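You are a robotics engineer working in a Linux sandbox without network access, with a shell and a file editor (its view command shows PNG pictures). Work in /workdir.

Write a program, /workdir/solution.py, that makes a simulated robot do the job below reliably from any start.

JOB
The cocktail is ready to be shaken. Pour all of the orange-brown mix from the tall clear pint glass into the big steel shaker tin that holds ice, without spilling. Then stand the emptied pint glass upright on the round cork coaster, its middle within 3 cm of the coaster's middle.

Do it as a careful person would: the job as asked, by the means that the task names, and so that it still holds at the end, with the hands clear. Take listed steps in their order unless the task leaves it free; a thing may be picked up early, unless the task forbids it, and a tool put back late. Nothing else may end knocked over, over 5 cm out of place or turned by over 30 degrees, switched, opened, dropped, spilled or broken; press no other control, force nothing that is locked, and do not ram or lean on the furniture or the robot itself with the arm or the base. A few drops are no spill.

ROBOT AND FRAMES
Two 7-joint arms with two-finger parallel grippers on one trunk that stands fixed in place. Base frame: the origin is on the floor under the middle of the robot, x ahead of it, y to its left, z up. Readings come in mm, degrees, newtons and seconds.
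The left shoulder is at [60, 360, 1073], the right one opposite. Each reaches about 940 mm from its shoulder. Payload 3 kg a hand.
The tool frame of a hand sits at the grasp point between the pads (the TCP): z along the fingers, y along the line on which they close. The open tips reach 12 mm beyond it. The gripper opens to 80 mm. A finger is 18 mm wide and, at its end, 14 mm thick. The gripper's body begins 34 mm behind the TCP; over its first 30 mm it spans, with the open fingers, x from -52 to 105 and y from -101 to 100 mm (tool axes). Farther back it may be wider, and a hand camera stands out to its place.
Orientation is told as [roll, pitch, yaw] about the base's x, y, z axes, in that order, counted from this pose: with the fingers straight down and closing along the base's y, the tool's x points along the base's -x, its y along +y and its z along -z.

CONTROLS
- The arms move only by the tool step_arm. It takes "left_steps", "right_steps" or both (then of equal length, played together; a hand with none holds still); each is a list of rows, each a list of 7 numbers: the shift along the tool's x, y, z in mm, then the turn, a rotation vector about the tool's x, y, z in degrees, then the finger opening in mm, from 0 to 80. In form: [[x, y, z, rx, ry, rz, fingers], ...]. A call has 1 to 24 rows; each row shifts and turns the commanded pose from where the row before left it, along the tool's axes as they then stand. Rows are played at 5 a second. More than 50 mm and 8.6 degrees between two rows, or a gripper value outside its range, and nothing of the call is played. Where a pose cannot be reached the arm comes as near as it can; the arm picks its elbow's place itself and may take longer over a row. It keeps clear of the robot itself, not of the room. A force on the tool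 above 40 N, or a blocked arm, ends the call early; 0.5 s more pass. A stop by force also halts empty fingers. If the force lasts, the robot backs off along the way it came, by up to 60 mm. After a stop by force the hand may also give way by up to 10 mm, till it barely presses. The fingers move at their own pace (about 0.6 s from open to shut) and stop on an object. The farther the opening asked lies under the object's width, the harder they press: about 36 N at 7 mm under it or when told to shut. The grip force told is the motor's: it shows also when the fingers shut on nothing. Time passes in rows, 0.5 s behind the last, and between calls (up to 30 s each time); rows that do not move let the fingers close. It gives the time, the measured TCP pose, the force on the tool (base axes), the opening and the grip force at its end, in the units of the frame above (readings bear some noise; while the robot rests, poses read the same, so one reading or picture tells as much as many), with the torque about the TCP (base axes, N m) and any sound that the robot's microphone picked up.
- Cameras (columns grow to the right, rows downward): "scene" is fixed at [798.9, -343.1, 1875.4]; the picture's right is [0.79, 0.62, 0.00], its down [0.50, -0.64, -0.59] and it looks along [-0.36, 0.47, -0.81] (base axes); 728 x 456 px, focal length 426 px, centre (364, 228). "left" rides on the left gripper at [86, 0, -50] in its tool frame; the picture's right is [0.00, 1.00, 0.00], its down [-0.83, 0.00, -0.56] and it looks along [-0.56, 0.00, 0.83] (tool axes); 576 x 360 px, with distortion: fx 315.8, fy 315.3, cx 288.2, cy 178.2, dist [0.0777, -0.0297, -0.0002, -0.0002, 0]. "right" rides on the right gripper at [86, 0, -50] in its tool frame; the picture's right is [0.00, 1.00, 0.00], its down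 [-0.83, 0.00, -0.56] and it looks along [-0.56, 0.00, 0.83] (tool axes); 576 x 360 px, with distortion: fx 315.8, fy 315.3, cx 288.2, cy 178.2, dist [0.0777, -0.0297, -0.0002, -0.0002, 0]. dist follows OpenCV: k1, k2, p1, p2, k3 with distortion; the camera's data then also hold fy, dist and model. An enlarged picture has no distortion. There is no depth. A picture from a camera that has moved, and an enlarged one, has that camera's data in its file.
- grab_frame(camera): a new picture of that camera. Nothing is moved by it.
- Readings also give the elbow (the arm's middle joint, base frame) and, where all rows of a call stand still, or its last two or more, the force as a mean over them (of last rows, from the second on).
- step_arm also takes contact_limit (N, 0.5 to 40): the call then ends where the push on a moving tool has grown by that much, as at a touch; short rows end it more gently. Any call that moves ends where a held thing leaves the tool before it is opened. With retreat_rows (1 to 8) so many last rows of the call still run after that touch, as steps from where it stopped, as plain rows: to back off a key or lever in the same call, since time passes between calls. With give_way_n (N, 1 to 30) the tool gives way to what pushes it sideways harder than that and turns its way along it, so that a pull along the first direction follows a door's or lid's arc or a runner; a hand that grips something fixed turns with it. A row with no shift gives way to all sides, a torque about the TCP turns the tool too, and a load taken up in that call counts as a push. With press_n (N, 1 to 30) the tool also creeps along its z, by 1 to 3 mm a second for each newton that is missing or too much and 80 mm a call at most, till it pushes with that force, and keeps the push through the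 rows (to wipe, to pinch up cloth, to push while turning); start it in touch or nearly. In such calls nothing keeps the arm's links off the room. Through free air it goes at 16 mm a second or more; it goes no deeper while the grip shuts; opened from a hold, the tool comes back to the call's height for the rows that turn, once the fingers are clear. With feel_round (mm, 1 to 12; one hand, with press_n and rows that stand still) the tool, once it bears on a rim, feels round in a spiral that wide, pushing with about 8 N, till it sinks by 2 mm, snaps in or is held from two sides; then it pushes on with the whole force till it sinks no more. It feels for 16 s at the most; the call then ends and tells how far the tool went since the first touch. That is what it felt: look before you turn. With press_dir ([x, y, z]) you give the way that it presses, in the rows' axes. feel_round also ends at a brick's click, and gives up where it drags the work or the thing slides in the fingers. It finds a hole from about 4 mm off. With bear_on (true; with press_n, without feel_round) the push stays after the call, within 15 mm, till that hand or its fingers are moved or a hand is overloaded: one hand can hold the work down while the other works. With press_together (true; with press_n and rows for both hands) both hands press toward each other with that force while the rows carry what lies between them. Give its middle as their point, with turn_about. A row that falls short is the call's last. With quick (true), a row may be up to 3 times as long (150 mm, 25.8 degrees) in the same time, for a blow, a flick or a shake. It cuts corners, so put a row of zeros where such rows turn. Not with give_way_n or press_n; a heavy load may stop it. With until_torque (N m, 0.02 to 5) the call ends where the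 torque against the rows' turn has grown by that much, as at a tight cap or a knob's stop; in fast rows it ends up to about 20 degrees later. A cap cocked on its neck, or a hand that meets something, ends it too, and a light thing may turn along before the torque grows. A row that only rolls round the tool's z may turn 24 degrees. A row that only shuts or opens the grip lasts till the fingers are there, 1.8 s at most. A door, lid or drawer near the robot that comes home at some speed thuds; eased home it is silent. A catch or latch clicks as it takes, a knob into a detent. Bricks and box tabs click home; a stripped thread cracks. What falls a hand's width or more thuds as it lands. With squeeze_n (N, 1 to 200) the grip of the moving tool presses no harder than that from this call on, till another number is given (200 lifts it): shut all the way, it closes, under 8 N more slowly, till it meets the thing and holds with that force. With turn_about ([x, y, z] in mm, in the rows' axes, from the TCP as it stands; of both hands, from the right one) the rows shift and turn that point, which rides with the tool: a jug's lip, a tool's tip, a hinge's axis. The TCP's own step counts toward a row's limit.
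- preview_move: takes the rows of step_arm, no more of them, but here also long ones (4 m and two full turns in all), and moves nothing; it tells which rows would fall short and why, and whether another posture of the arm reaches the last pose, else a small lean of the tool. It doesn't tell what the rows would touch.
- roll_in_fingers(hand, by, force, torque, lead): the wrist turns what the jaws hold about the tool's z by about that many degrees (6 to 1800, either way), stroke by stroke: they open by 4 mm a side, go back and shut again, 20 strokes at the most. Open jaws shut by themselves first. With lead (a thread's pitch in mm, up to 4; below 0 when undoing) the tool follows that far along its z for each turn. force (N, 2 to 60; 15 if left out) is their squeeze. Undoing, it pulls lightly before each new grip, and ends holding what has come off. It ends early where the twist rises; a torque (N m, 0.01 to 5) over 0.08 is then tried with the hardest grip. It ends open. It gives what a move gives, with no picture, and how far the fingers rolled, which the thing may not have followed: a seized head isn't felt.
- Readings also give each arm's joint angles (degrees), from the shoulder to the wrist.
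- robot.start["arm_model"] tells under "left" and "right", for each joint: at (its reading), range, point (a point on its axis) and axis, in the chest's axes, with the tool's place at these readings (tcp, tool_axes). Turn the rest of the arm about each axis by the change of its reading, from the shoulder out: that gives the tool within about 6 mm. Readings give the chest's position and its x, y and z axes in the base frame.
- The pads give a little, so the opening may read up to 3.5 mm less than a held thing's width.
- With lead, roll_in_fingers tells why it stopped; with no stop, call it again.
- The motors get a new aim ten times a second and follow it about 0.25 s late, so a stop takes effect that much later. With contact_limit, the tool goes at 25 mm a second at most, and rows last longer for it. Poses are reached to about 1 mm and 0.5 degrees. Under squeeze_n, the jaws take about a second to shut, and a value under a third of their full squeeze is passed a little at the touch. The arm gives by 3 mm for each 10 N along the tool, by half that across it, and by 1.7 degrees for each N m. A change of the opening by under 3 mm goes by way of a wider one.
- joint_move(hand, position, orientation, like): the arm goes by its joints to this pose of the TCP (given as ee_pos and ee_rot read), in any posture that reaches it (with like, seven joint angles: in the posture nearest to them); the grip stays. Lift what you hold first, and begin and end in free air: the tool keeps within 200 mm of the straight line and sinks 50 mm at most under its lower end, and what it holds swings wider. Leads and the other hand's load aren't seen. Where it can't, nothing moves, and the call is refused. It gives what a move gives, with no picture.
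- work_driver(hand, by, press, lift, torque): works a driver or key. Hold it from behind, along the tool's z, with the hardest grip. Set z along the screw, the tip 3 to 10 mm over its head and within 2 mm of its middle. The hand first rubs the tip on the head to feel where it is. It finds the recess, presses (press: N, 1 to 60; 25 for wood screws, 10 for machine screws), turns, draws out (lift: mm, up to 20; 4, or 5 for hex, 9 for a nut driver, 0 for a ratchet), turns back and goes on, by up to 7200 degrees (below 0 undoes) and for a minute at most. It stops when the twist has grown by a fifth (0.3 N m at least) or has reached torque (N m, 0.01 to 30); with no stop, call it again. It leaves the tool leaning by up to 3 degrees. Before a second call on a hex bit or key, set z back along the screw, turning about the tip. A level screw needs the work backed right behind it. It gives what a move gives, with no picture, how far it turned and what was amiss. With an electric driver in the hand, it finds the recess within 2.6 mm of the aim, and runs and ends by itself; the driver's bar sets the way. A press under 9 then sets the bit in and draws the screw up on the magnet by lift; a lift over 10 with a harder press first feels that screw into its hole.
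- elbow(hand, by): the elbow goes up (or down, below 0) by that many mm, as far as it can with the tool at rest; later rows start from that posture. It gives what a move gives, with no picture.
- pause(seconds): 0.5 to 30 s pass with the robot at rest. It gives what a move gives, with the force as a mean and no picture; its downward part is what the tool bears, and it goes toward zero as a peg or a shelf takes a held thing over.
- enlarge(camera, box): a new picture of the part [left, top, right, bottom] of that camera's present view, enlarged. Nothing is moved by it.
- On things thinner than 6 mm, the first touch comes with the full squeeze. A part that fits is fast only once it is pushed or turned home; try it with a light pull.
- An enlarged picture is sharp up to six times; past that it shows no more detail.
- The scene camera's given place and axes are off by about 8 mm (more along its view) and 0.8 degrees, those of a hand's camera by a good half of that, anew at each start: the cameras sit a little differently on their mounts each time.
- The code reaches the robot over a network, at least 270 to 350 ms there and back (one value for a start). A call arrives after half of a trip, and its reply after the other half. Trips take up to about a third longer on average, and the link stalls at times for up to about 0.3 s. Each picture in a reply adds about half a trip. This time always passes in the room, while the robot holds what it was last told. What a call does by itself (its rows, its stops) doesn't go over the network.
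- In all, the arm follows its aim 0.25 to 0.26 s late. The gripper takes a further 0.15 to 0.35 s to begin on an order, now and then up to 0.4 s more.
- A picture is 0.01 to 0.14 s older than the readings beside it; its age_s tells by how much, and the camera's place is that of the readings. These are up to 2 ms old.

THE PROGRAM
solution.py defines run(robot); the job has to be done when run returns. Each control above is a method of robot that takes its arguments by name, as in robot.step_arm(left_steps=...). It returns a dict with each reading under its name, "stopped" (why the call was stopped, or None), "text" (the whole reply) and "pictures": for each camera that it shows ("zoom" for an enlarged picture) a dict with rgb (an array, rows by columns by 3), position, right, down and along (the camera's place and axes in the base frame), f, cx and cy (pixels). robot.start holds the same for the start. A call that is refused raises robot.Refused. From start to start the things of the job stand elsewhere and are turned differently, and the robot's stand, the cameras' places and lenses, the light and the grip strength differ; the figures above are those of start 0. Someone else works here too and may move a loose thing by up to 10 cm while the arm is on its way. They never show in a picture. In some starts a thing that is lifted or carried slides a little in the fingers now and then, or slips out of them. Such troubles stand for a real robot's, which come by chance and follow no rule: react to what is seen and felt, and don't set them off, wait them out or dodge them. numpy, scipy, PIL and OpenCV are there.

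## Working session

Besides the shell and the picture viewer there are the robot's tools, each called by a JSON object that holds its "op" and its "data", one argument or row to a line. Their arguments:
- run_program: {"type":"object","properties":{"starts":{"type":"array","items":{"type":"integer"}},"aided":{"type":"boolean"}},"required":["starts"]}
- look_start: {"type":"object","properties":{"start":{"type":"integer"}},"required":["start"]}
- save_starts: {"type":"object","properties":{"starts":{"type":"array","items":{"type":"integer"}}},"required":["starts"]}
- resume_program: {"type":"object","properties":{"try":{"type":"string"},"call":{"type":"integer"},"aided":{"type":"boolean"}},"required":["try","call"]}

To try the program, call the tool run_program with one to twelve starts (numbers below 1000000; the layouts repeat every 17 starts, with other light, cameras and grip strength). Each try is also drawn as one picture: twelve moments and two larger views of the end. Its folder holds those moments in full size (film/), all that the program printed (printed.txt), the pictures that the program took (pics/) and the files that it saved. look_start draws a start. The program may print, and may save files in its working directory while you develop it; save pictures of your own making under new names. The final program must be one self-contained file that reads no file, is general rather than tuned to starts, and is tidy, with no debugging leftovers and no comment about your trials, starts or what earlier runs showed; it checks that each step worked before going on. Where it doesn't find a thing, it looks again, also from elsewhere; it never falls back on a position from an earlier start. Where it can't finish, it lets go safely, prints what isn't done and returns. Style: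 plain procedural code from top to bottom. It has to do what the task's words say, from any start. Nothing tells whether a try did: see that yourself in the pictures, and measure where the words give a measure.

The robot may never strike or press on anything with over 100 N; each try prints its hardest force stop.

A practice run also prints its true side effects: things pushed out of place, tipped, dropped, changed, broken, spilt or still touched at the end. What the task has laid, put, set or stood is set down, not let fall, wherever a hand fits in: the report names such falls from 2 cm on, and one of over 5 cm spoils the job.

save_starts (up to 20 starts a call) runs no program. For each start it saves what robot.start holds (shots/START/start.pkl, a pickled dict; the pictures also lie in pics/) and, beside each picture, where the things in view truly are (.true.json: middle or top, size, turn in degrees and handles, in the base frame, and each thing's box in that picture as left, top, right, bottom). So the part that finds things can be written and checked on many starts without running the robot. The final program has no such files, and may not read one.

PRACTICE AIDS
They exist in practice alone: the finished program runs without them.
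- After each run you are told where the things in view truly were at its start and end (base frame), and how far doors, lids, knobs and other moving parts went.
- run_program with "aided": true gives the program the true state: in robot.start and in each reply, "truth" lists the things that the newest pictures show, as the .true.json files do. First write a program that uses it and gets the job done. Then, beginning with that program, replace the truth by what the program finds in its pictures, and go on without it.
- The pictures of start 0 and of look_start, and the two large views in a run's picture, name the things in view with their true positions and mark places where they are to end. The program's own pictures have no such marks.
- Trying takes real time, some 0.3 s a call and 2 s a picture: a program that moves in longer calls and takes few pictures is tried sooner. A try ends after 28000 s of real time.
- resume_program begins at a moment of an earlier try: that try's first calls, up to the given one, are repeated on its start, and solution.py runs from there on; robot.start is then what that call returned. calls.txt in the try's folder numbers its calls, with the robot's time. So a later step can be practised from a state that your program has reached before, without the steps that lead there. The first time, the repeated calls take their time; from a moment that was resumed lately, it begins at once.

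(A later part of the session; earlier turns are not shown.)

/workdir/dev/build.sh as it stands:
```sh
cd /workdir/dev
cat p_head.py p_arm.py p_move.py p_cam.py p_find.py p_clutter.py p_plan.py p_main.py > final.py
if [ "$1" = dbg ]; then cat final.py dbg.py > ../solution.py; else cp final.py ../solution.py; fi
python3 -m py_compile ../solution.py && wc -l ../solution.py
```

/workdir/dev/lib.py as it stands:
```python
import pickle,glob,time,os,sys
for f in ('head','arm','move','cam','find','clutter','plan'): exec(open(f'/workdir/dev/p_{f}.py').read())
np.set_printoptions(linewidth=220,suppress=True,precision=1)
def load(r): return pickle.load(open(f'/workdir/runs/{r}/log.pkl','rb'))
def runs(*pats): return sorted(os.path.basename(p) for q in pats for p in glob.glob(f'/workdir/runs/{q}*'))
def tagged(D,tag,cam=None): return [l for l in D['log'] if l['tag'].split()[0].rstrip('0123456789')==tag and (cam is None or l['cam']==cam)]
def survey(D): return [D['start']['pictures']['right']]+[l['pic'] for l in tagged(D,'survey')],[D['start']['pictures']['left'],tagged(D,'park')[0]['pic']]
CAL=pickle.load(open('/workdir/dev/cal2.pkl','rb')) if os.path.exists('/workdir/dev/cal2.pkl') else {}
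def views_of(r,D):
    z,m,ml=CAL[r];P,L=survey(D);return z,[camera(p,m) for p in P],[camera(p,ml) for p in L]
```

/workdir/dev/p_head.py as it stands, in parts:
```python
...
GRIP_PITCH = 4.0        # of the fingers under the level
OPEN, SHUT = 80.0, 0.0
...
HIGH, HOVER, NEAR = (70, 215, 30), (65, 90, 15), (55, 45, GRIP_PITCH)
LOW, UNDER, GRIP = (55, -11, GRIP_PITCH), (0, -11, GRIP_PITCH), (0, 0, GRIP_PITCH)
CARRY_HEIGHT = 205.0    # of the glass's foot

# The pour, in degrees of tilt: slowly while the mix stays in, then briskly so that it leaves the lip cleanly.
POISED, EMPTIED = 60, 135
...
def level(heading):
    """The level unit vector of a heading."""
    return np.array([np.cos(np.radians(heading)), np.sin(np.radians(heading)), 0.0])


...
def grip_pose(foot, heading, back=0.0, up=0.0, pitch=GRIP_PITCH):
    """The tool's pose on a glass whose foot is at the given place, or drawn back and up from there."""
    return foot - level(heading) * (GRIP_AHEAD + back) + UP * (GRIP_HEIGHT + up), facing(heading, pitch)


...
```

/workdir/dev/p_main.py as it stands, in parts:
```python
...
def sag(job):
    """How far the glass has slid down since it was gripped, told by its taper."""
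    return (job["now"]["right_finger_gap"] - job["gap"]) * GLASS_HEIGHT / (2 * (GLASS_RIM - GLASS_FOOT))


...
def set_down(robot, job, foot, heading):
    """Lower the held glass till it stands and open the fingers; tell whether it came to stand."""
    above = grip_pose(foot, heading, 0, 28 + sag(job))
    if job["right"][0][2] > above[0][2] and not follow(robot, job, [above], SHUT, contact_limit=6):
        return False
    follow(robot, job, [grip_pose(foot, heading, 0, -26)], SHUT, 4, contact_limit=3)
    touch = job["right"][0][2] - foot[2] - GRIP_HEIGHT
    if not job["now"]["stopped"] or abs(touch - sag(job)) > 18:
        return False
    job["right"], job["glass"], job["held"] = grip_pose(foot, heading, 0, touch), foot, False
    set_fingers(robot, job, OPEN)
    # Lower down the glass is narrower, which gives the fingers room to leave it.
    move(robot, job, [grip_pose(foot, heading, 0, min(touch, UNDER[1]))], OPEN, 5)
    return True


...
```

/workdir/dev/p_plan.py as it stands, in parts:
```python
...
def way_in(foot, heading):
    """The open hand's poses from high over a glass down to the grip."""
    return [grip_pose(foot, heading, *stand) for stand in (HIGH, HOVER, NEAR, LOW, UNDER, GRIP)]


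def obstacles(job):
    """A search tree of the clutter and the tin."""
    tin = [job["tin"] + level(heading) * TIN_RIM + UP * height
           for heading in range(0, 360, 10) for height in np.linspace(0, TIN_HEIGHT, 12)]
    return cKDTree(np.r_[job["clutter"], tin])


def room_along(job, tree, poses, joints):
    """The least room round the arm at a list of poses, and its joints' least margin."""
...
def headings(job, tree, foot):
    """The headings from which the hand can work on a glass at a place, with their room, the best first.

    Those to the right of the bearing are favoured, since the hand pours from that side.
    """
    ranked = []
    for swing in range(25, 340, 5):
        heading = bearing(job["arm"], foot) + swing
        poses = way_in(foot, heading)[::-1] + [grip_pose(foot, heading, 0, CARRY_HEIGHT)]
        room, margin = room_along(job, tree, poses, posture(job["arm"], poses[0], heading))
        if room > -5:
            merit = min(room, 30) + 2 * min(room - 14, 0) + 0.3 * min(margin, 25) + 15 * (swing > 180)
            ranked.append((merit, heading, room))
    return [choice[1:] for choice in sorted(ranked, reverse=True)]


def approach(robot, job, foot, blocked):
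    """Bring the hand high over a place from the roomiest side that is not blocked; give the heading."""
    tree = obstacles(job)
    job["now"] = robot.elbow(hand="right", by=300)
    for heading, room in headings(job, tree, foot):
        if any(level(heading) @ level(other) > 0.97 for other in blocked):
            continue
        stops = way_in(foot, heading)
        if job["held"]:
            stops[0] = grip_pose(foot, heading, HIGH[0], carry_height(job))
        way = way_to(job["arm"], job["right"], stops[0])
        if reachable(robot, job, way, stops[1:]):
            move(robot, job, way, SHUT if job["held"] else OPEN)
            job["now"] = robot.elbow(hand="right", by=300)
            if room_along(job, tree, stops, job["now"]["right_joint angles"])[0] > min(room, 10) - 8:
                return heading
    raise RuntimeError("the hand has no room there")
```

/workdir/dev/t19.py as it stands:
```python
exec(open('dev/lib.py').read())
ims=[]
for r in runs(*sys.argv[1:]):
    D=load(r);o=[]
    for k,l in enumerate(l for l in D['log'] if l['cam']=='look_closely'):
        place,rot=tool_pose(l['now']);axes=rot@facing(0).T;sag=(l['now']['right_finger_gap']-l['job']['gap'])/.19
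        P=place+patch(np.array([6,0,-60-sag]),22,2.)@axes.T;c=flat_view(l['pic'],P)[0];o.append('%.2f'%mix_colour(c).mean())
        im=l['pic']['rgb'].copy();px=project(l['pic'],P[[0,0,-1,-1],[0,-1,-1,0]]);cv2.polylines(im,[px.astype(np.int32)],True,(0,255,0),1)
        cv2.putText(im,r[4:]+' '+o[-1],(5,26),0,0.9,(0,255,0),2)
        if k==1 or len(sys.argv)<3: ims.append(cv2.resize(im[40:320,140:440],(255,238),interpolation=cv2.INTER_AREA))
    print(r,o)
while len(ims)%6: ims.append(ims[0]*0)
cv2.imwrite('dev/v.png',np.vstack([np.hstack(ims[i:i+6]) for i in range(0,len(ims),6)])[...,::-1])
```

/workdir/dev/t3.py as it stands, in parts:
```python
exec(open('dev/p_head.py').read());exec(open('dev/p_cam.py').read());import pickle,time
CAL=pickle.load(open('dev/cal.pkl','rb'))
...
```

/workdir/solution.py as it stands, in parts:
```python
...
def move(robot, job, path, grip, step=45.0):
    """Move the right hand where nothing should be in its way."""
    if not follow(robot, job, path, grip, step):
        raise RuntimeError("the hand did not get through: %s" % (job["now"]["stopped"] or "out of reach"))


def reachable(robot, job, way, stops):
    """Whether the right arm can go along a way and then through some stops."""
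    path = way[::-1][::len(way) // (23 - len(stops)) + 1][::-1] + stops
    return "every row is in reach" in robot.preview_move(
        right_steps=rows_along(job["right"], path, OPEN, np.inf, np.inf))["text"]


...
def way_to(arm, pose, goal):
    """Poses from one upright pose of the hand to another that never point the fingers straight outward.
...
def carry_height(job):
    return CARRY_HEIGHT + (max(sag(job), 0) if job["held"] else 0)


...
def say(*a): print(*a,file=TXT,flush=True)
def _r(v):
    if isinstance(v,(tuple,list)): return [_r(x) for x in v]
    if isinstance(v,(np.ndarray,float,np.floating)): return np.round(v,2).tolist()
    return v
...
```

View /workdir/dev/v.png

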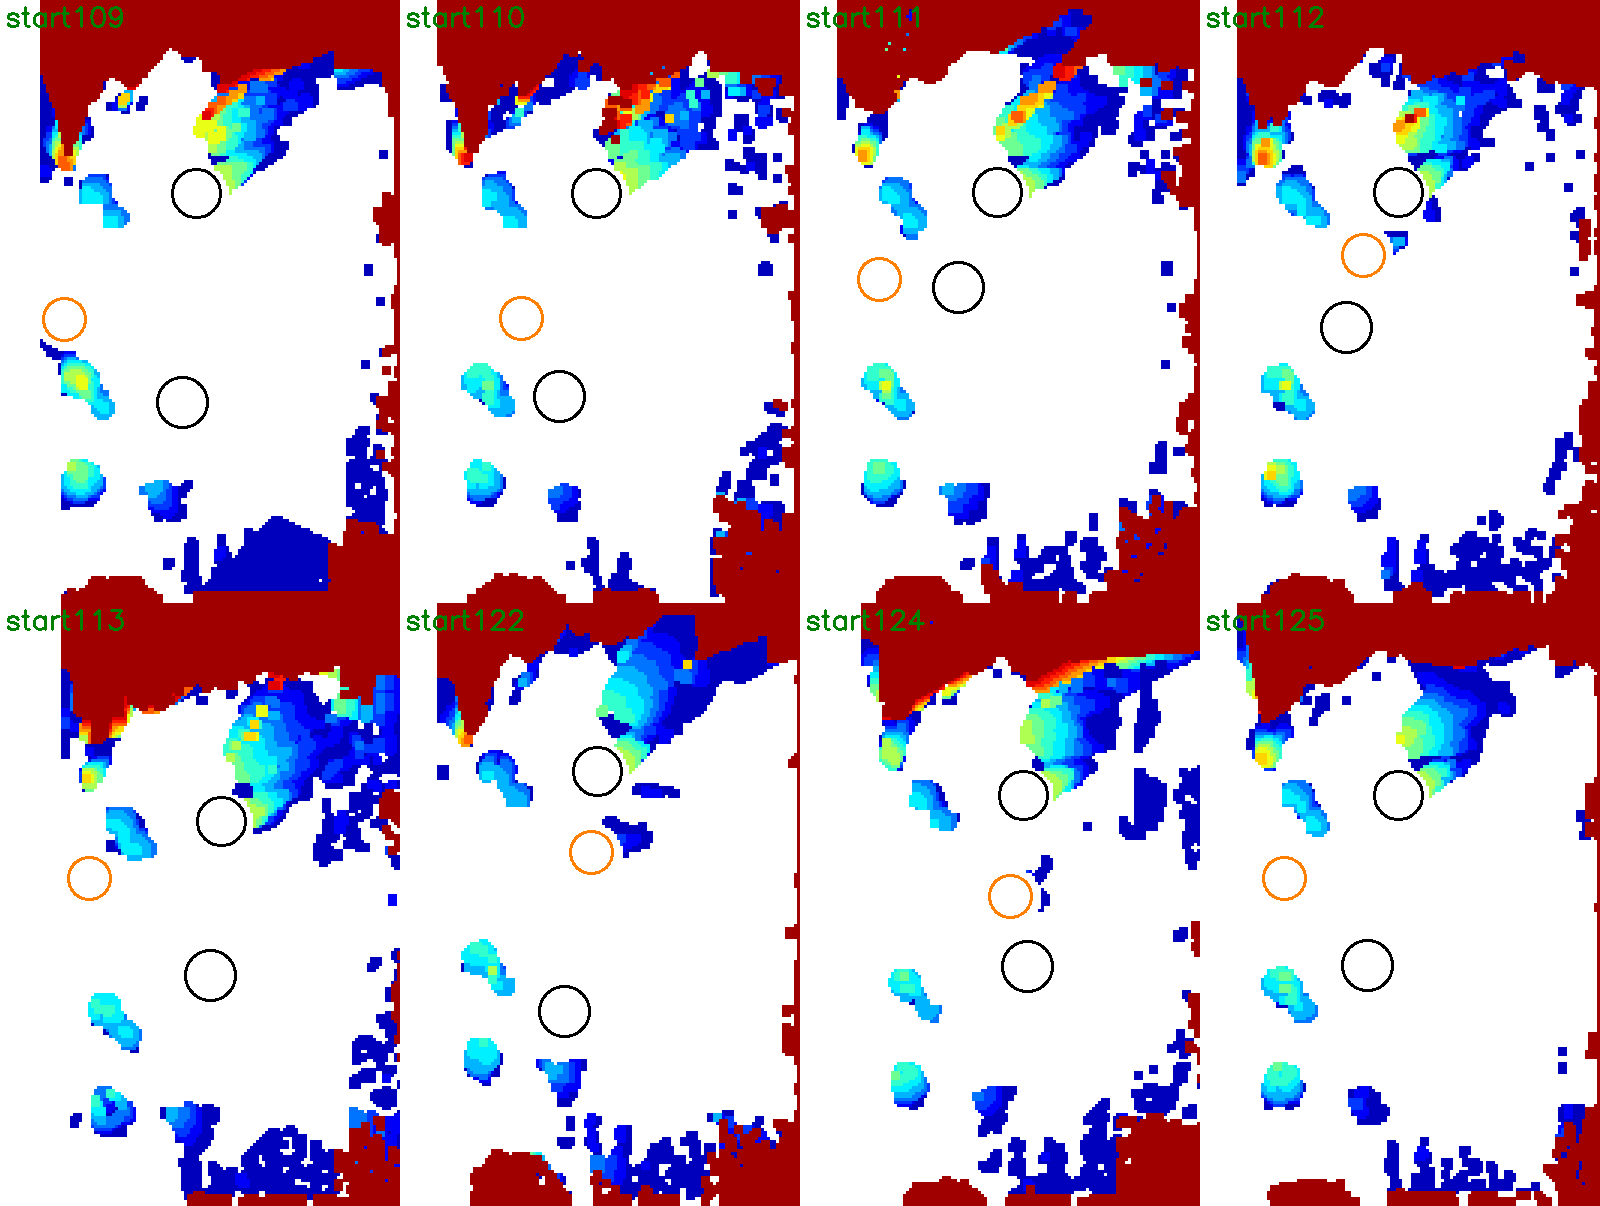

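```bash
cd /workdir; python3 - <<'E'
def sub(f,a,b):
    s=open(f).read(); assert s.count(a)==1,(f,a,s.count(a)); open(f,'w').write(s.replace(a,b))
s=open('dev/p_plan.py').read()
i=s.index('def approach')
s=s[:i]+'''def approach(robot, job, foot, blocked):
    """Bring the hand high over a place from the roomiest side that is not blocked; give the heading."""
    tree = obstacles(job)
    job["now"] = robot.elbow(hand="right", by=300)
    ranked = headings(job, tree, foot)
    for least in LEAST_ROOMS:
        for heading, room in ranked:
            if room < least or any(level(heading) @ level(other) > 0.97 for other in blocked):
                continue
            stops = way_in(foot, heading)
            if job["held"]:
                stops[0] = grip_pose(foot, heading, HIGH[0], carry_height(job))
            way = way_to(job["arm"], job["right"], stops[0])
            if reachable(robot, job, way, stops[1:]):
                move(robot, job, way, SHUT if job["held"] else OPEN)
                job["now"] = robot.elbow(hand="right", by=300)
                if room_along(job, tree, stops, job["now"]["right_joint angles"])[0] > least:
                    return heading
    raise RuntimeError("the hand has no room there")


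'''
s=s.replace("if room > -5:","if room > LEAST_ROOMS[-1]:")
open('dev/p_plan.py','w').write(s)
sub('dev/p_head.py','''CARRY_HEIGHT = 205.0    # of the glass's foot
''','''CARRY_HEIGHT = 205.0    # of the glass's foot
LEAST_ROOMS = (2, -6, -15)      # round the arm, tried in turn; the map draws things larger than they are
''')
E
sh dev/build.sh dbg
cat > dev/inject.py <<'E'

# ======== fault injection: the surveyed places are made wrong, as if the things had been moved
_survey=survey
def survey(robot,job):
    _survey(robot,job)
    rng=np.random.default_rng(int(abs(robot.start['right_ee_pos'][0]*10)))
    for n in('glass','tin','coaster'):
        d=level(rng.uniform(0,360))*rng.uniform(40,100);job[n]=job[n]+d;say('inject',n,_r(d))
_run2=run
def run(robot):
    p=robot.pause
    class R:
        def __getattr__(s,k): return getattr(robot,k)
        def pause(s,seconds): return p(seconds=20)
    _run2(R())
E
cat dev/inject.py >> solution.py; rm -rf __pycache__
```

```text
937 ../solution.py
```

{"op": "run_program", "data": {
  "starts": [113,111,122,112]
}}

```text
start 113: the program ran to its end; ended at 215 s after 85 calls; force stops 0; side effects: none; picture: runs/020_start113/film.png
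truly, at the start (base frame, mm): pint mixing glass middle [459.0, 52.0, 983.0], turned -12.0 degrees; steel shaker tin middle [725.0, 165.0, 999.0], turned 90.0 degrees; coaster middle [700.0, -144.0, 913.0], turned -119.0 degrees; bottle cap middle [480.0, 378.0, 1163.0], turned 68.0 degrees; bottle cap middle [580.0, 428.0, 1206.0], turned 60.0 degrees; bottle cap middle [465.0, 488.0, 1136.0], turned 75.0 degrees; tall dark rum bottle middle [480.0, 378.0, 1040.0], turned 68.0 degrees; small rocks glass middle [484.0, -206.0, 949.0], turned 102.0 degrees; steel jigger middle [462.0, 248.0, 971.0], turned 90.0 degrees
truly, at the end (base frame, mm): pint mixing glass middle [698.0, -141.0, 989.0], turned 90.0 degrees; steel shaker tin middle [725.0, 165.0, 999.0], turned 90.0 degrees; coaster middle [700.0, -144.0, 913.0], turned -119.0 degrees; bottle cap middle [480.0, 378.0, 1163.0], turned 68.0 degrees; syrup shot glass middle [531.0, -261.0, 943.0], turned 62.0 degrees; small rocks glass middle [484.0, -206.0, 949.0], turned 102.0 degrees; coil cocktail strainer middle [651.0, -487.0, 917.0], turned -89.0 degrees; ice cube middle [707.0, 142.0, 1040.0], turned -132.0 degrees; small rocks glass middle [488.0, -395.0, 949.0], turned 120.0 degrees; ice cube middle [739.0, 143.0, 1008.0], turned -48.0 degrees
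The mix is in the tin and the glass stands on the coaster.

start 111: the program ran to its end; ended at 307 s after 123 calls; force stops 0; side effects: none; picture: runs/020_start111/film.png
truly, at the start (base frame, mm): pint mixing glass middle [437.0, 42.0, 983.0], turned 34.0 degrees; steel shaker tin middle [675.0, 215.0, 999.0], turned 90.0 degrees; coaster middle [595.0, 26.0, 913.0], turned 34.0 degrees; bottle cap middle [430.0, 428.0, 1163.0], turned 68.0 degrees; bottle cap middle [530.0, 478.0, 1206.0], turned 60.0 degrees; bottle cap middle [415.0, 538.0, 1136.0], turned 75.0 degrees; tall dark rum bottle middle [430.0, 428.0, 1040.0], turned 68.0 degrees
truly, at the end (base frame, mm): pint mixing glass middle [595.0, 27.0, 989.0], turned 173.0 degrees; steel shaker tin middle [675.0, 215.0, 999.0], turned 90.0 degrees; coaster middle [595.0, 26.0, 913.0], turned 34.0 degrees; bottle cap middle [530.0, 478.0, 1206.0], turned 60.0 degrees; ice cube middle [657.0, 192.0, 1040.0], turned -133.0 degrees; bottle cap middle [430.0, 428.0, 1163.0], turned 68.0 degrees; ice cube middle [689.0, 193.0, 1008.0], turned -48.0 degrees; bottle cap middle [415.0, 538.0, 1136.0], turned 75.0 degrees; red bitter shot glass middle [505.0, 161.0, 943.0], turned 82.0 degrees; bottle cap middle [540.0, 600.0, 1116.0], turned 70.0 degrees; small rocks glass middle [434.0, -156.0, 949.0], turned 102.0 degrees; syrup shot glass middle [481.0, -211.0, 943.0], turned 62.0 degrees; lime shot glass middle [466.0, 214.0, 943.0], turned 60.0 degrees; bottle cap middle [640.0, 515.0, 1061.0], turned 65.0 degrees; red bitter bottle middle [530.0, 478.0, 1061.0], turned 60.0 degrees
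The mix is in the tin and the glass stands on the coaster.

start 122: the program ran to its end; ended at 242 s after 91 calls; force stops 0; side effects: none; picture: runs/020_start122/film.png
truly, at the start (base frame, mm): pint mixing glass middle [660.0, 104.0, 983.0], turned -63.0 degrees; steel shaker tin middle [675.0, 265.0, 999.0], turned 90.0 degrees; coaster middle [607.0, -216.0, 913.0], turned -109.0 degrees; bottle cap middle [430.0, 478.0, 1163.0], turned 68.0 degrees; bottle cap middle [530.0, 528.0, 1206.0], turned 60.0 degrees; ice cube middle [667.0, 269.0, 1049.0], turned 173.0 degrees; ice cube middle [657.0, 242.0, 1040.0], turned -134.0 degrees; ice cube middle [647.0, 265.0, 1034.0], turned -155.0 degrees; ice cube middle [659.0, 290.0, 1034.0], turned 122.0 degrees; ice cube middle [659.0, 243.0, 1018.0], turned -45.0 degrees; ice cube middle [681.0, 269.0, 1029.0], turned 40.0 degrees; ice cube middle [701.0, 268.0, 1019.0], turned 52.0 degrees; ice cube middle [689.0, 243.0, 1008.0], turned -48.0 degrees
truly, at the end (base frame, mm): pint mixing glass middle [606.0, -212.0, 989.0], turned 89.0 degrees; steel shaker tin middle [675.0, 265.0, 999.0], turned 90.0 degrees; coaster middle [607.0, -216.0, 913.0], turned -109.0 degrees; bottle cap middle [530.0, 528.0, 1206.0], turned 60.0 degrees; bottle cap middle [430.0, 478.0, 1163.0], turned 68.0 degrees; syrup shot glass middle [481.0, -161.0, 943.0], turned 62.0 degrees; small rocks glass middle [434.0, -106.0, 949.0], turned 102.0 degrees; bottle cap middle [415.0, 588.0, 1136.0], turned 75.0 degrees; coil cocktail strainer middle [601.0, -387.0, 917.0], turned -89.0 degrees; small rocks glass middle [438.0, -295.0, 949.0], turned 120.0 degrees; bottle cap middle [540.0, 650.0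, 1116.0], turned 70.0 degrees; ice cube middle [657.0, 242.0, 1040.0], turned -133.0 degrees; bottle cap middle [640.0, 565.0, 1061.0], turned 65.0 degrees; red bitter bottle middle [530.0, 528.0, 1061.0], turned 60.0 degrees; ice cube middle [689.0, 243.0, 1008.0], turned -48.0 degrees; ice cube middle [681.0, 269.0, 1029.0], turned 42.0 degrees
The mix is in the tin and the glass stands on the coaster.

start 112: the program ran to its end; ended at 232 s after 87 calls; force stops 0; side effects: none; picture: runs/020_start112/film.png
truly, at the start (base frame, mm): pint mixing glass middle [607.0, 92.0, 983.0], turned -170.0 degrees; steel shaker tin middle [675.0, 215.0, 999.0], turned 90.0 degrees; coaster middle [572.0, -54.0, 913.0], turned -111.0 degrees; bottle cap middle [430.0, 428.0, 1163.0], turned 68.0 degrees; bottle cap middle [530.0, 478.0, 1206.0], turned 60.0 degrees; bottle cap middle [415.0, 538.0, 1136.0], turned 75.0 degrees; ice cube middle [667.0, 220.0, 1049.0], turned 173.0 degrees; ice cube middle [647.0, 215.0, 1034.0], turned -155.0 degrees; ice cube middle [657.0, 192.0, 1040.0], turned -134.0 degrees; ice cube middle [659.0, 241.0, 1034.0], turned 122.0 degrees; syrup shot glass middle [481.0, -211.0, 943.0], turned 62.0 degrees; small rocks glass middle [434.0, -156.0, 949.0], turned 102.0 degrees; steel jigger middle [412.0, 298.0, 971.0], turned 90.0 degrees; tall dark rum bottle middle [430.0, 428.0, 1040.0], turned 68.0 degrees; ice cube middle [681.0, 219.0, 1029.0], turned 40.0 degrees
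truly, at the end (base frame, mm): pint mixing glass middle [573.0, -52.0, 989.0], turned 63.0 degrees; steel shaker tin middle [675.0, 215.0, 999.0], turned 90.0 degrees; coaster middle [572.0, -54.0, 913.0], turned -111.0 degrees; bottle cap middle [530.0, 478.0, 1206.0], turned 60.0 degrees; bottle cap middle [430.0, 428.0, 1163.0], turned 68.0 degrees; ice cube middle [657.0, 192.0, 1040.0], turned -133.0 degrees; small rocks glass middle [434.0, -156.0, 949.0], turned 102.0 degrees; ice cube middle [667.0, 220.0, 1049.0], turned 172.0 degrees; red bitter shot glass middle [505.0, 161.0, 943.0], turned 82.0 degrees; ice cube middle [689.0, 193.0, 1008.0], turned -48.0 degrees; bottle cap middle [415.0, 538.0, 1136.0], turned 75.0 degrees; syrup shot glass middle [481.0, -211.0, 943.0], turned 62.0 degrees; lime shot glass middle [466.0, 214.0, 943.0], turned 60.0 degrees; bottle cap middle [540.0, 600.0, 1116.0], turned 70.0 degrees; steel jigger middle [412.0, 298.0, 971.0], turned 90.0 degrees; bottle cap middle [640.0, 515.0, 1061.0], turned 65.0 degrees
The mix is in the tin and the glass stands on the coaster.
```

```bash
cd /workdir; python3 dev/brief.py 020; grep inject runs/020*/log.txt; timeout 100 python3 dev/t19.py 019_start113 019_start111 019_start122 020_start113 020_start111 020_start122
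```

```text
start111 g0.8 t0.8 c0.9 H(330,32) R32 g0.9 g0.67 NO_look_for NO_close_in H(315,32) R32 g0.95 r1.12 e[-0.8,-0.2,1.29] <78.9> NO_lift touch H(315,32) R32 g0.94 r1.12 e[-0.6,0.03,0.79] <75.7> NO_lift touch <79.7> H(315,32) R32 g0.94 r1.14 e[0.5,-1.18,1.09] <75.8> t0.69 t0.97 NO_look_for <75.0> t0.62 r1.37 mix t0.65 <74.4> <72.2> r1.34 empty H(320,15) <71.0> R15 c0.44 NO_coaster_below c0.95 c0.94 NO_look_for H(100,34) R15 c0.41 <70.4> touch g0.86 c0.72
start112 g0.69 t1.03 c0.91 H(85,32) R32 g0.91 g0.78 NO_look_for NO_close_in H(55,32) R32 g0.91 r1.05 e[-0.89,0.55,-0.34] <75.1> <76.6> t0.72 t1.03 NO_look_for t0.81 r1.44 mix t0.76 <75.6> r1.28 empty H(295,22) R22 c0.46 NO_coaster_below c0.92 c0.92 NO_look_for H(295,21) R21 c0.27 touch g0.59 c0.75
start113 g0.85 t0.88 c0.86 H(320,32) R32 g0.83 g0.61 NO_look_for NO_close_in H(325,32) R32 g0.95 r0.96 e[-0.61,-0.68,-0.07] <75.4> t0.65 t0.94 NO_look_for t0.67 r1.34 mix t0.71 r1.21 empty H(80,38) R38 c0.16 NO_coaster_below c0.95 c0.94 NO_look_for H(95,29) R29 c0.44 touch g0.77 c0.69
start122 g0.56 t1.0 c0.86 H(55,21) R21 g0.97 g0.6 NO_look_for NO_close_in H(65,30) R30 g0.96 r1.08 e[0.7,-0.03,0.43] <75.9> t0.54 t1.02 NO_look_for t0.67 r1.43 mix t0.66 t1.06 r1.3 empty H(240,-1) R-2 c0.25 NO_coaster_below c0.93 c0.37 NO_look_for H(240,14) R14 c0.54 touch g0.9 c0.74
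runs/020_start111/log.txt:inject glass [56.2, 12.79, 0.0]
runs/020_start111/log.txt:inject tin [-49.48, -70.83, 0.0]
runs/020_start111/log.txt:inject coaster [-28.76, -38.65, 0.0]
runs/020_start112/log.txt:inject glass [15.39, -83.07, 0.0]
runs/020_start112/log.txt:inject tin [-12.0, 51.18, 0.0]
runs/020_start112/log.txt:inject coaster [-40.43, 26.98, 0.0]
runs/020_start113/log.txt:inject glass [-45.61, 23.88, 0.0]
runs/020_start113/log.txt:inject tin [-41.04, 27.69, 0.0]
runs/020_start113/log.txt:inject coaster [59.27, 42.42, 0.0]
runs/020_start122/log.txt:inject glass [-56.42, 28.48, 0.0]
runs/020_start122/log.txt:inject tin [-19.87, 58.98, 0.0]
runs/020_start122/log.txt:inject coaster [11.07, -90.12, 0.0]
019_start111 ['0.64', '0.01']
019_start113 ['0.53', '0.00']
019_start122 ['0.60', '0.00']
020_start111 ['0.65', '0.01']
020_start113 ['0.50', '0.00']
020_start122 ['0.63', '0.00']
```

View /workdir/dev/v.png

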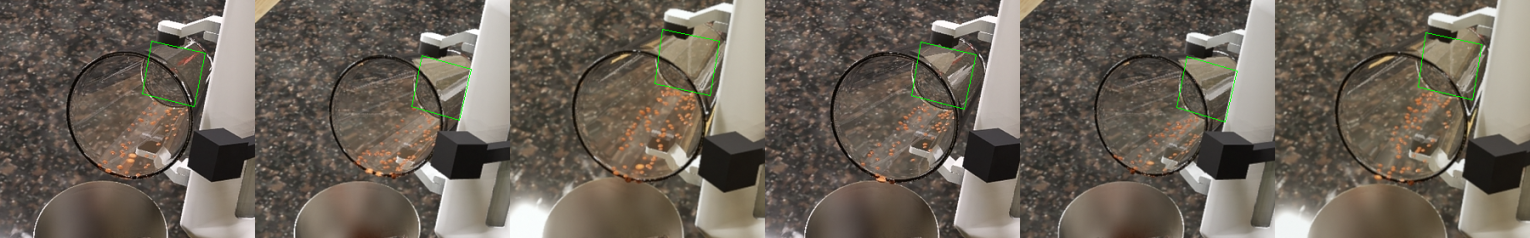

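```bash
cd /workdir; tail -62 runs/020_start111/log.txt | cut -c1-175 | grep -v -E "look (right|left)|reachable|look_for"; tail -22 runs/020_start111/calls.txt | cut -c1-200
```

```text
201.2 follow (3, [692.61, 74.46, 1195.31]) -> True gap 75.0 err [-1.71, -0.36, 1.29] F [-0.4, 0.0, -4.8] q [36, 17, 1, 97, -126, 32, -48] None
201.2 carry_to_tin  -> 371.21 gap 75.0 err [-1.71, -0.36, 1.29] F [-0.4, 0.0, -4.8] q [36, 17, 1, 97, -126, 32, -48] None
201.2 find tin -> [[672.52, 215.17, 910.31], 0.62]
206.9 follow (16, [683.36, 109.03, 1127.38]) -> True gap 75.0 err [0.04, -0.63, 0.92] F [-0.4, -0.2, -4.9] q [45, 24, -4, 98, -125, 43, -103] None
206.9 look_closely  ->  gap 75.0 err [0.04, -0.63, 0.92] F [-0.4, -0.2, -4.9] q [45, 24, -4, 98, -125, 43, -103] None
206.9 fit_rim [677.3, 169.94, 1164.1] -> [[677.92, 170.42, 1163.49], 1.37]
206.9 look_into_glass  -> True gap 75.0 err [0.04, -0.63, 0.92] F [-0.4, -0.2, -4.9] q [45, 24, -4, 98, -125, 43, -103] None
208.6 follow (1, [682.68, 108.89, 1127.38]) -> True gap 75.0 err [-0.68, 0.11, 0.82] F [-1.1, 0.2, -4.7] q [45, 24, -4, 98, -125, 43, -103] None
208.6 find tin -> [[672.52, 215.17, 910.31], 0.65]
212.3 follow (11, [669.72, 174.26, 1197.42]) -> True gap 74.4 err [-0.32, 1.04, 1.08] F [-0.5, 0.6, -4.5] q [54, 27, -9, 87, -118, 44, -186] None
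236.7 follow (13, [683.21, 106.22, 1125.81]) -> True gap 72.2 err [-0.31, 0.18, 1.59] F [0.4, -0.4, -3.3] q [45, 24, -4, 98, -126, 42, -103] None
236.7 look_closely  ->  gap 72.2 err [-0.31, 0.18, 1.59] F [0.4, -0.4, -3.3] q [45, 24, -4, 98, -126, 42, -103] None
236.7 fit_rim [674.29, 180.77, 1169.93] -> [[676.42, 180.84, 1170.54], 1.34]
236.7 look_into_glass  -> False gap 72.2 err [-0.31, 0.18, 1.59] F [0.4, -0.4, -3.3] q [45, 24, -4, 98, -126, 42, -103] None
240.5 follow (11, [688.55, 72.06, 1072.41]) -> True gap 72.2 err [-1.15, 0.44, 1.89] F [-0.3, 0.4, -3.1] q [36, 24, 2, 103, -137, 42, -34] None
242.5 follow (1, [688.55, 72.06, 1195.31]) -> True gap 72.2 err [-2.15, 0.34, -0.61] F [0.2, -0.1, -3.7] q [35, 16, 2, 99, -126, 33, -48] None
headings [(320, 15), (110, 31), (105, 38), (100, 38), (95, 38)]
248.6 follow (6, [489.59, -5.38, 1201.31]) -> True gap 71.0 err [-0.19, -0.52, 1.79] F [-0.1, -0.2, -4.3] q [43, -14, 10, 136, -102, 60, -55] None
room [15.14, 35.22] [42.8, -14.2, 10.2, 135.7, -102.5, 59.9, -55.2]
249.7 approach bearing 35 -> 354.52 gap 71.0 err [-0.19, -0.42, 1.79] F [0.0, -0.3, -4.2] q [43, -14, 10, 136, -102, 60, -55] None
257.1 follow (1, [504.52, -6.82, 1041.31]) -> True gap 71.0 err [-2.32, 0.82, 5.39] F [0.5, -0.4, -4.4] q [42, 3, 12, 139, -113, 69, -35] None
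257.1 find coaster -> [[593.24, 25.35, 910.31], 0.44]
257.1 coaster_below  -> False gap 71.0 err [-2.32, 0.82, 5.39] F [0.5, -0.4, -4.4] q [42, 3, 12, 139, -113, 69, -35] None
260.1 follow (1, [504.52, -6.82, 1195.31]) -> True gap 71.0 err [-0.92, -0.48, 0.19] F [-0.3, 0.7, -4.1] q [44, -12, 8, 135, -104, 60, -54] None
260.1 find coaster -> [[595.24, 27.35, 910.31], 0.95]
262.6 follow (1, [653.05, 432.7, 1452.09]) -> True gap 71.0 err [-0.62, -0.58, 0.19] F [0.2, -0.1, -4.1] q [44, -12, 8, 135, -104, 60, -54] None
262.6 find coaster -> [[595.24, 27.35, 910.31], 0.94]
265.0 follow (1, [510.49, 451.83, 1452.76]) -> True gap 71.0 err [-0.62, -0.18, 0.19] F [0.8, -0.3, -3.8] q [44, -12, 8, 135, -104, 60, -54] None
headings [(100, 34), (95, 38), (90, 38), (85, 38), (80, 38)]
277.9 follow (39, [649.82, -25.53, 1201.31]) -> True gap 71.1 err [-0.42, 0.33, -0.61] F [0.2, 0.2, -3.5] q [20, 52, -21, 48, 95, 130, 77] None
room [15.18, 36.58] [20.2, 52.0, -21.2, 47.6, 95.2, 129.8, 77.1]
279.1 approach bearing 36 -> 135.9 gap 71.1 err [-0.12, -0.27, 0.29] F [0.7, 0.1, -3.4] q [20, 52, -21, 48, 95, 130, 77] None
286.6 follow (1, [639.04, -15.1, 1041.31]) -> True gap 71.1 err [-1.44, -2.0, -0.11] F [0.4, 0.4, -3.7] q [25, 57, -24, 60, 87, 127, 57] None
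286.6 find coaster -> [[597.24, 23.35, 910.31], 0.41]
286.6 coaster_below  -> True gap 71.1 err [-1.44, -2.0, -0.11] F [0.4, 0.4, -3.7] q [25, 57, -24, 60, 87, 127, 57] None
290.8 follow (1, [599.55, 23.18, 999.64]) -> True gap 70.4 err [-0.65, -3.78, -2.44] F [-0.5, -1.0, -4.2] q [33, 54, -26, 71, 86, 123, 50] None
293.7 follow (1, [599.55, 23.18, 970.31]) -> False gap 70.4 err [0.0, 0.0, 0.0] F [-0.3, 0.4, -2.2] q [32, 57, -25, 70, 86, 122, 48] stopped in row 9 (right hand): the force o
295.5 set_fingers  -> None gap 80.0 err [-1.35, -0.28, 0.1] F [0.6, 0.7, -0.6] q [32, 57, -25, 70, 86, 122, 48] None
296.7 follow (1, [599.55, 23.18, 970.6]) -> True gap 80.0 err [-1.35, -0.28, 0.1] F [0.0, 0.3, -0.6] q [32, 57, -25, 70, 86, 122, 48] None
296.7 set_down  -> True gap 80.0 err [-1.35, -0.28, 0.1] F [0.0, 0.3, -0.6] q [32, 57, -25, 70, 86, 122, 48] None
298.2 set_fingers  -> None gap 80.0 err [-1.35, -0.28, 0.1] F [-0.1, 0.0, 0.7] q [32, 57, -25, 70, 86, 122, 48] None
301.4 follow (1, [639.04, -15.1, 970.6]) -> True gap 80.0 err [-2.04, 0.2, 0.2] F [-0.7, 0.1, 0.0] q [25, 64, -24, 58, 87, 126, 52] None
304.2 follow (1, [639.04, -15.1, 1195.31]) -> True gap 80.0 err [-2.04, -2.9, 0.39] F [0.0, 0.4, -0.5] q [22, 48, -20, 54, 92, 129, 73] None
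306.2 follow (1, [649.82, -25.53, 1211.31]) -> True gap 80.0 err [-0.52, -2.57, 0.59] F [0.0, -0.4, -0.4] q [23, 52, -28, 34, 79, 127, 75] None
306.2 find glass -> [[595.24, 23.35, 916.31], 0.86]
306.2 find coaster -> [[595.24, 23.35, 910.31], 0.72]
102 260.1 s step_arm
103 260.4 s grab_frame
104 262.6 s step_arm
105 262.9 s grab_frame
106 265.0 s step_arm
107 266.3 s elbow
108 268.2 s preview_move
109 273.1 s step_arm
110 277.9 s step_arm
111 279.1 s elbow
112 286.6 s step_arm
113 286.9 s grab_frame
114 290.8 s step_arm
115 293.7 s step_arm
116 295.5 s step_arm
117 296.7 s step_arm
118 298.2 s step_arm
119 301.4 s step_arm
120 304.2 s step_arm
121 306.2 s step_arm
122 306.5 s grab_frame
123 307.0 s grab_frame
```

```bash
cd /workdir; python3 - <<'E'
def sub(f,a,b):
    s=open(f).read(); assert s.count(a)==1,(f,a,s.count(a)); open(f,'w').write(s.replace(a,b))
sub('dev/p_main.py','''    """Lower the held glass till it stands and open the fingers; tell whether it came to stand."""
''','''    """Lower the held glass till it stands and open the fingers; tell whether it came to stand.

    A glass that has slid up farther than the hand can sink goes the last bit as the fingers open.
    """
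''')
sub('dev/p_main.py','''[grip_pose(foot, heading, 0, -26)], SHUT, 4''','''[grip_pose(foot, heading, *LOWEST)], SHUT, 4''')
sub('dev/p_main.py','''    if not job["now"]["stopped"] or abs(touch - sag(job)) > 18:''','''    if abs(touch - sag(job)) > 18:''')
sub('dev/p_head.py','''CARRY_HEIGHT = 205.0''','''LOWEST = (0, -26, GRIP_PITCH)   # with the gripper's body just over the counter
CARRY_HEIGHT = 205.0''')
E
sh dev/build.sh dbg
cat > dev/inject.py <<'E'

# ======== fault injection: first set-down beside the coaster; the hand cannot sink the last 10 mm
_pour=pour;_below=coaster_below;FIRST=[1]
def pour(robot,job):
    global LOWEST
    _pour(robot,job);job['coaster']=job['coaster']+np.array([60,75,0.]);say('inject')
def coaster_below(robot,job):
    global LOWEST
    if FIRST: FIRST.pop();return True
    LOWEST=(0,sag(job)+10,GRIP_PITCH)
    return _below(robot,job)
E
cat dev/inject.py >> solution.py; rm -rf __pycache__
```

```text
941 ../solution.py
```

{"op": "run_program", "data": {
  "starts": [110,109]
}}

```text
start 110: the program ran to its end; ended at 241 s after 97 calls; force stops 0; side effects: none; picture: runs/021_start110/film.png
truly, at the start (base frame, mm): pint mixing glass middle [522.0, -34.0, 983.0], turned -101.0 degrees; steel shaker tin middle [675.0, 215.0, 999.0], turned 90.0 degrees; coaster middle [599.0, -193.0, 913.0], turned -117.0 degrees; bottle cap middle [430.0, 428.0, 1163.0], turned 68.0 degrees
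truly, at the end (base frame, mm): pint mixing glass middle [597.0, -187.0, 989.0], turned 72.0 degrees; steel shaker tin middle [675.0, 215.0, 999.0], turned 90.0 degrees; coaster middle [599.0, -193.0, 913.0], turned -117.0 degrees; bottle cap middle [530.0, 478.0, 1206.0], turned 60.0 degrees; bottle cap middle [430.0, 428.0, 1163.0], turned 68.0 degrees; syrup shot glass middle [481.0, -211.0, 943.0], turned 62.0 degrees; bottle cap middle [415.0, 538.0, 1136.0], turned 75.0 degrees; coil cocktail strainer middle [601.0, -437.0, 917.0], turned -89.0 degrees; small rocks glass middle [434.0, -156.0, 949.0], turned 102.0 degrees; small rocks glass middle [438.0, -345.0, 949.0], turned 120.0 degrees; bottle cap middle [540.0, 600.0, 1116.0], turned 70.0 degrees; bottle cap middle [640.0, 515.0, 1061.0], turned 65.0 degrees; red bitter bottle middle [530.0, 478.0, 1061.0], turned 60.0 degrees
The mix is in the tin and the glass stands on the coaster.

start 109: the program ran to its end; ended at 382 s after 149 calls; force stops 0; side effects: none; picture: runs/021_start109/film.png
truly, at the start (base frame, mm): pint mixing glass middle [407.0, -36.0, 983.0], turned 44.0 degrees; steel shaker tin middle [675.0, 215.0, 999.0], turned 90.0 degrees; coaster middle [645.0, -204.0, 913.0], turned 166.0 degrees; bottle cap middle [430.0, 428.0, 1163.0], turned 68.0 degrees; ice cube middle [667.0, 219.0, 1049.0], turned 173.0 degrees; ice cube middle [657.0, 192.0, 1040.0], turned -134.0 degrees; ice cube middle [647.0, 215.0, 1034.0], turned -155.0 degrees; ice cube middle [659.0, 240.0, 1034.0], turned 122.0 degrees; ice cube middle [681.0, 219.0, 1029.0], turned 40.0 degrees; steel jigger middle [412.0, 297.0, 971.0], turned 90.0 degrees; small rocks glass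 middle [434.0, -156.0, 949.0], turned 102.0 degrees; syrup shot glass middle [481.0, -211.0, 943.0], turned 62.0 degrees; ice cube middle [701.0, 218.0, 1019.0], turned 52.0 degrees; ice cube middle [689.0, 193.0, 1008.0], turned -48.0 degrees; ice cube middle [688.0, 239.0, 1009.0], turned 69.0 degrees; lime shot glass middle [466.0, 214.0, 943.0], turned 60.0 degrees
truly, at the end (base frame, mm): pint mixing glass middle [646.0, -207.0, 989.0], turned 151.0 degrees; steel shaker tin middle [675.0, 215.0, 999.0], turned 90.0 degrees; coaster middle [645.0, -204.0, 913.0], turned 166.0 degrees; syrup shot glass middle [481.0, -211.0, 943.0], turned 62.0 degrees; small rocks glass middle [434.0, -156.0, 949.0], turned 102.0 degrees; ice cube middle [657.0, 192.0, 1040.0], turned -133.0 degrees; ice cube middle [689.0, 193.0, 1008.0], turned -48.0 degrees; ice cube middle [667.0, 219.0, 1049.0], turned 171.0 degrees; ice cube middle [647.0, 215.0, 1034.0], turned -155.0 degrees; coil cocktail strainer middle [601.0, -437.0, 917.0], turned -89.0 degrees; small rocks glass middle [438.0, -345.0, 949.0], turned 120.0 degrees; red bitter shot glass middle [505.0, 161.0, 943.0], turned 82.0 degrees
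truly, parts that move: glass cabinet drawer slides from 0 (shut) to 475 (open) mm: 0 at the start, 0 to 0 on the way, 0 at the end
The mix is in the tin and the glass stands on the coaster.
```

```bash
cd /workdir; python3 dev/brief.py 021; grep -E -B2 -A0 "set_down" runs/021*/log.txt | cut -c1-190
```

```text
runs/021_start109/log.txt- 99.2 set_fingers  -> None gap 80.0 err [0.43, -0.25, 0.3] F [-1.4, 0.2, 0.4] q [38, 8, 32, 140, -84, 94, -33] None
runs/021_start109/log.txt-101.8 follow (1, [400.57, -33.75, 979.6]) -> True gap 80.0 err [0.13, -0.45, -0.6] F [0.1, -0.8, 0.9] q [39, 14, 31, 139, -86, 96, -28] None
runs/021_start109/log.txt:101.8 set_down  -> True gap 80.0 err [0.13, -0.45, -0.6] F [0.1, -0.8, 0.9] q [39, 14, 31, 139, -86, 96, -28] None
--
runs/021_start109/log.txt-149.5 set_fingers  -> None gap 79.7 err [-1.23, 0.06, 0.0] F [0.8, 0.8, -0.4] q [37, 5, 32, 143, -88, 90, -32] None
runs/021_start109/log.txt-152.2 follow (1, [399.63, -34.76, 979.6]) -> True gap 79.7 err [0.77, -0.44, -0.0] F [-0.4, -0.2, 0.3] q [38, 11, 32, 142, -90, 92, -28] None
runs/021_start109/log.txt:152.2 set_down  -> True gap 79.7 err [0.77, -0.44, -0.0] F [-0.4, -0.2, 0.3] q [38, 11, 32, 142, -90, 92, -28] None
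--
runs/021_start109/log.txt-200.5 set_fingers  -> None gap 80.3 err [-0.13, -0.14, -0.1] F [-1.2, 1.0, -0.8] q [62, 4, 8, 144, -87, 88, -33] None
runs/021_start109/log.txt-203.2 follow (1, [398.23, -35.26, 979.6]) -> True gap 80.2 err [-0.43, -1.44, -1.0] F [-0.9, 0.3, -0.7] q [62, 9, 8, 143, -88, 88, -28] None
runs/021_start109/log.txt:203.2 set_down  -> True gap 80.2 err [-0.43, -1.44, -1.0] F [-0.9, 0.3, -0.7] q [62, 9, 8, 143, -88, 88, -28] None
--
runs/021_start109/log.txt-297.9 set_fingers  -> None gap 79.8 err [-0.51, -0.45, -0.1] F [0.4, 0.0, -0.8] q [17, 58, -27, 70, 91, 118, 51] None
runs/021_start109/log.txt-299.1 follow (1, [706.51, -134.45, 974.7]) -> True gap 79.8 err [-0.51, -0.45, -0.1] F [-0.7, -0.2, 0.2] q [17, 58, -27, 70, 91, 118, 51] None
runs/021_start109/log.txt:299.1 set_down  -> True gap 79.8 err [-0.51, -0.45, -0.1] F [-0.7, -0.2, 0.2] q [17, 58, -27, 70, 91, 118, 51] None
--
runs/021_start109/log.txt-369.4 set_fingers  -> None gap 80.0 err [-0.7, -0.8, 0.0] F [0.3, 0.6, -0.2] q [26, 45, 13, 82, -71, 120, -44] None
runs/021_start109/log.txt-371.2 follow (1, [646.0, -197.0, 985.6]) -> True gap 80.0 err [-0.4, -0.5, -0.5] F [-0.2, 0.8, 0.2] q [26, 47, 13, 82, -70, 119, -43] None
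runs/021_start109/log.txt:371.2 set_down  -> True gap 80.0 err [-0.4, -0.5, -0.5] F [-0.2, 0.8, 0.2] q [26, 47, 13, 82, -70, 119, -43] None
--
runs/021_start110/log.txt-148.5 set_fingers  -> None gap 79.8 err [-0.38, 1.59, 0.2] F [0.1, 0.2, -0.2] q [16, 51, -20, 76, 80, 119, 47] None
runs/021_start110/log.txt-150.0 follow (1, [661.18, -124.09, 985.06]) -> True gap 79.8 err [-0.98, 0.19, -0.46] F [-0.9, 0.5, -0.4] q [16, 51, -20, 76, 80, 119, 47] None
runs/021_start110/log.txt:150.0 set_down  -> True gap 79.8 err [-0.98, 0.19, -0.46] F [-0.9, 0.5, -0.4] q [16, 51, -20, 76, 80, 119, 47] None
--
runs/021_start110/log.txt-228.5 set_fingers  -> None gap 79.8 err [-0.63, 0.05, 1.24] F [0.3, -0.6, 0.0] q [-1, 47, 0, 76, 54, 126, 43] None
runs/021_start110/log.txt-230.6 follow (1, [604.43, -193.05, 985.06]) -> True gap 79.8 err [-1.73, 1.05, 1.14] F [0.2, 0.6, 1.0] q [-1, 49, 0, 76, 53, 125, 41] None
runs/021_start110/log.txt:230.6 set_down  -> True gap 79.8 err [-1.73, 1.05, 1.14] F [0.2, 0.6, 1.0] q [-1, 49, 0, 76, 53, 125, 41] NoneTraceback (most recent call last):
  File "/workdir/dev/brief.py", line 10, in <module>
    if w[1] in('find','fit_rim'): o.append((w[2][0] if w[1]=='find' else 'r')+re.search(r'\], (-?[\d.]+)\]',l)[1])
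       ~^^^
IndexError: list index out of range
```

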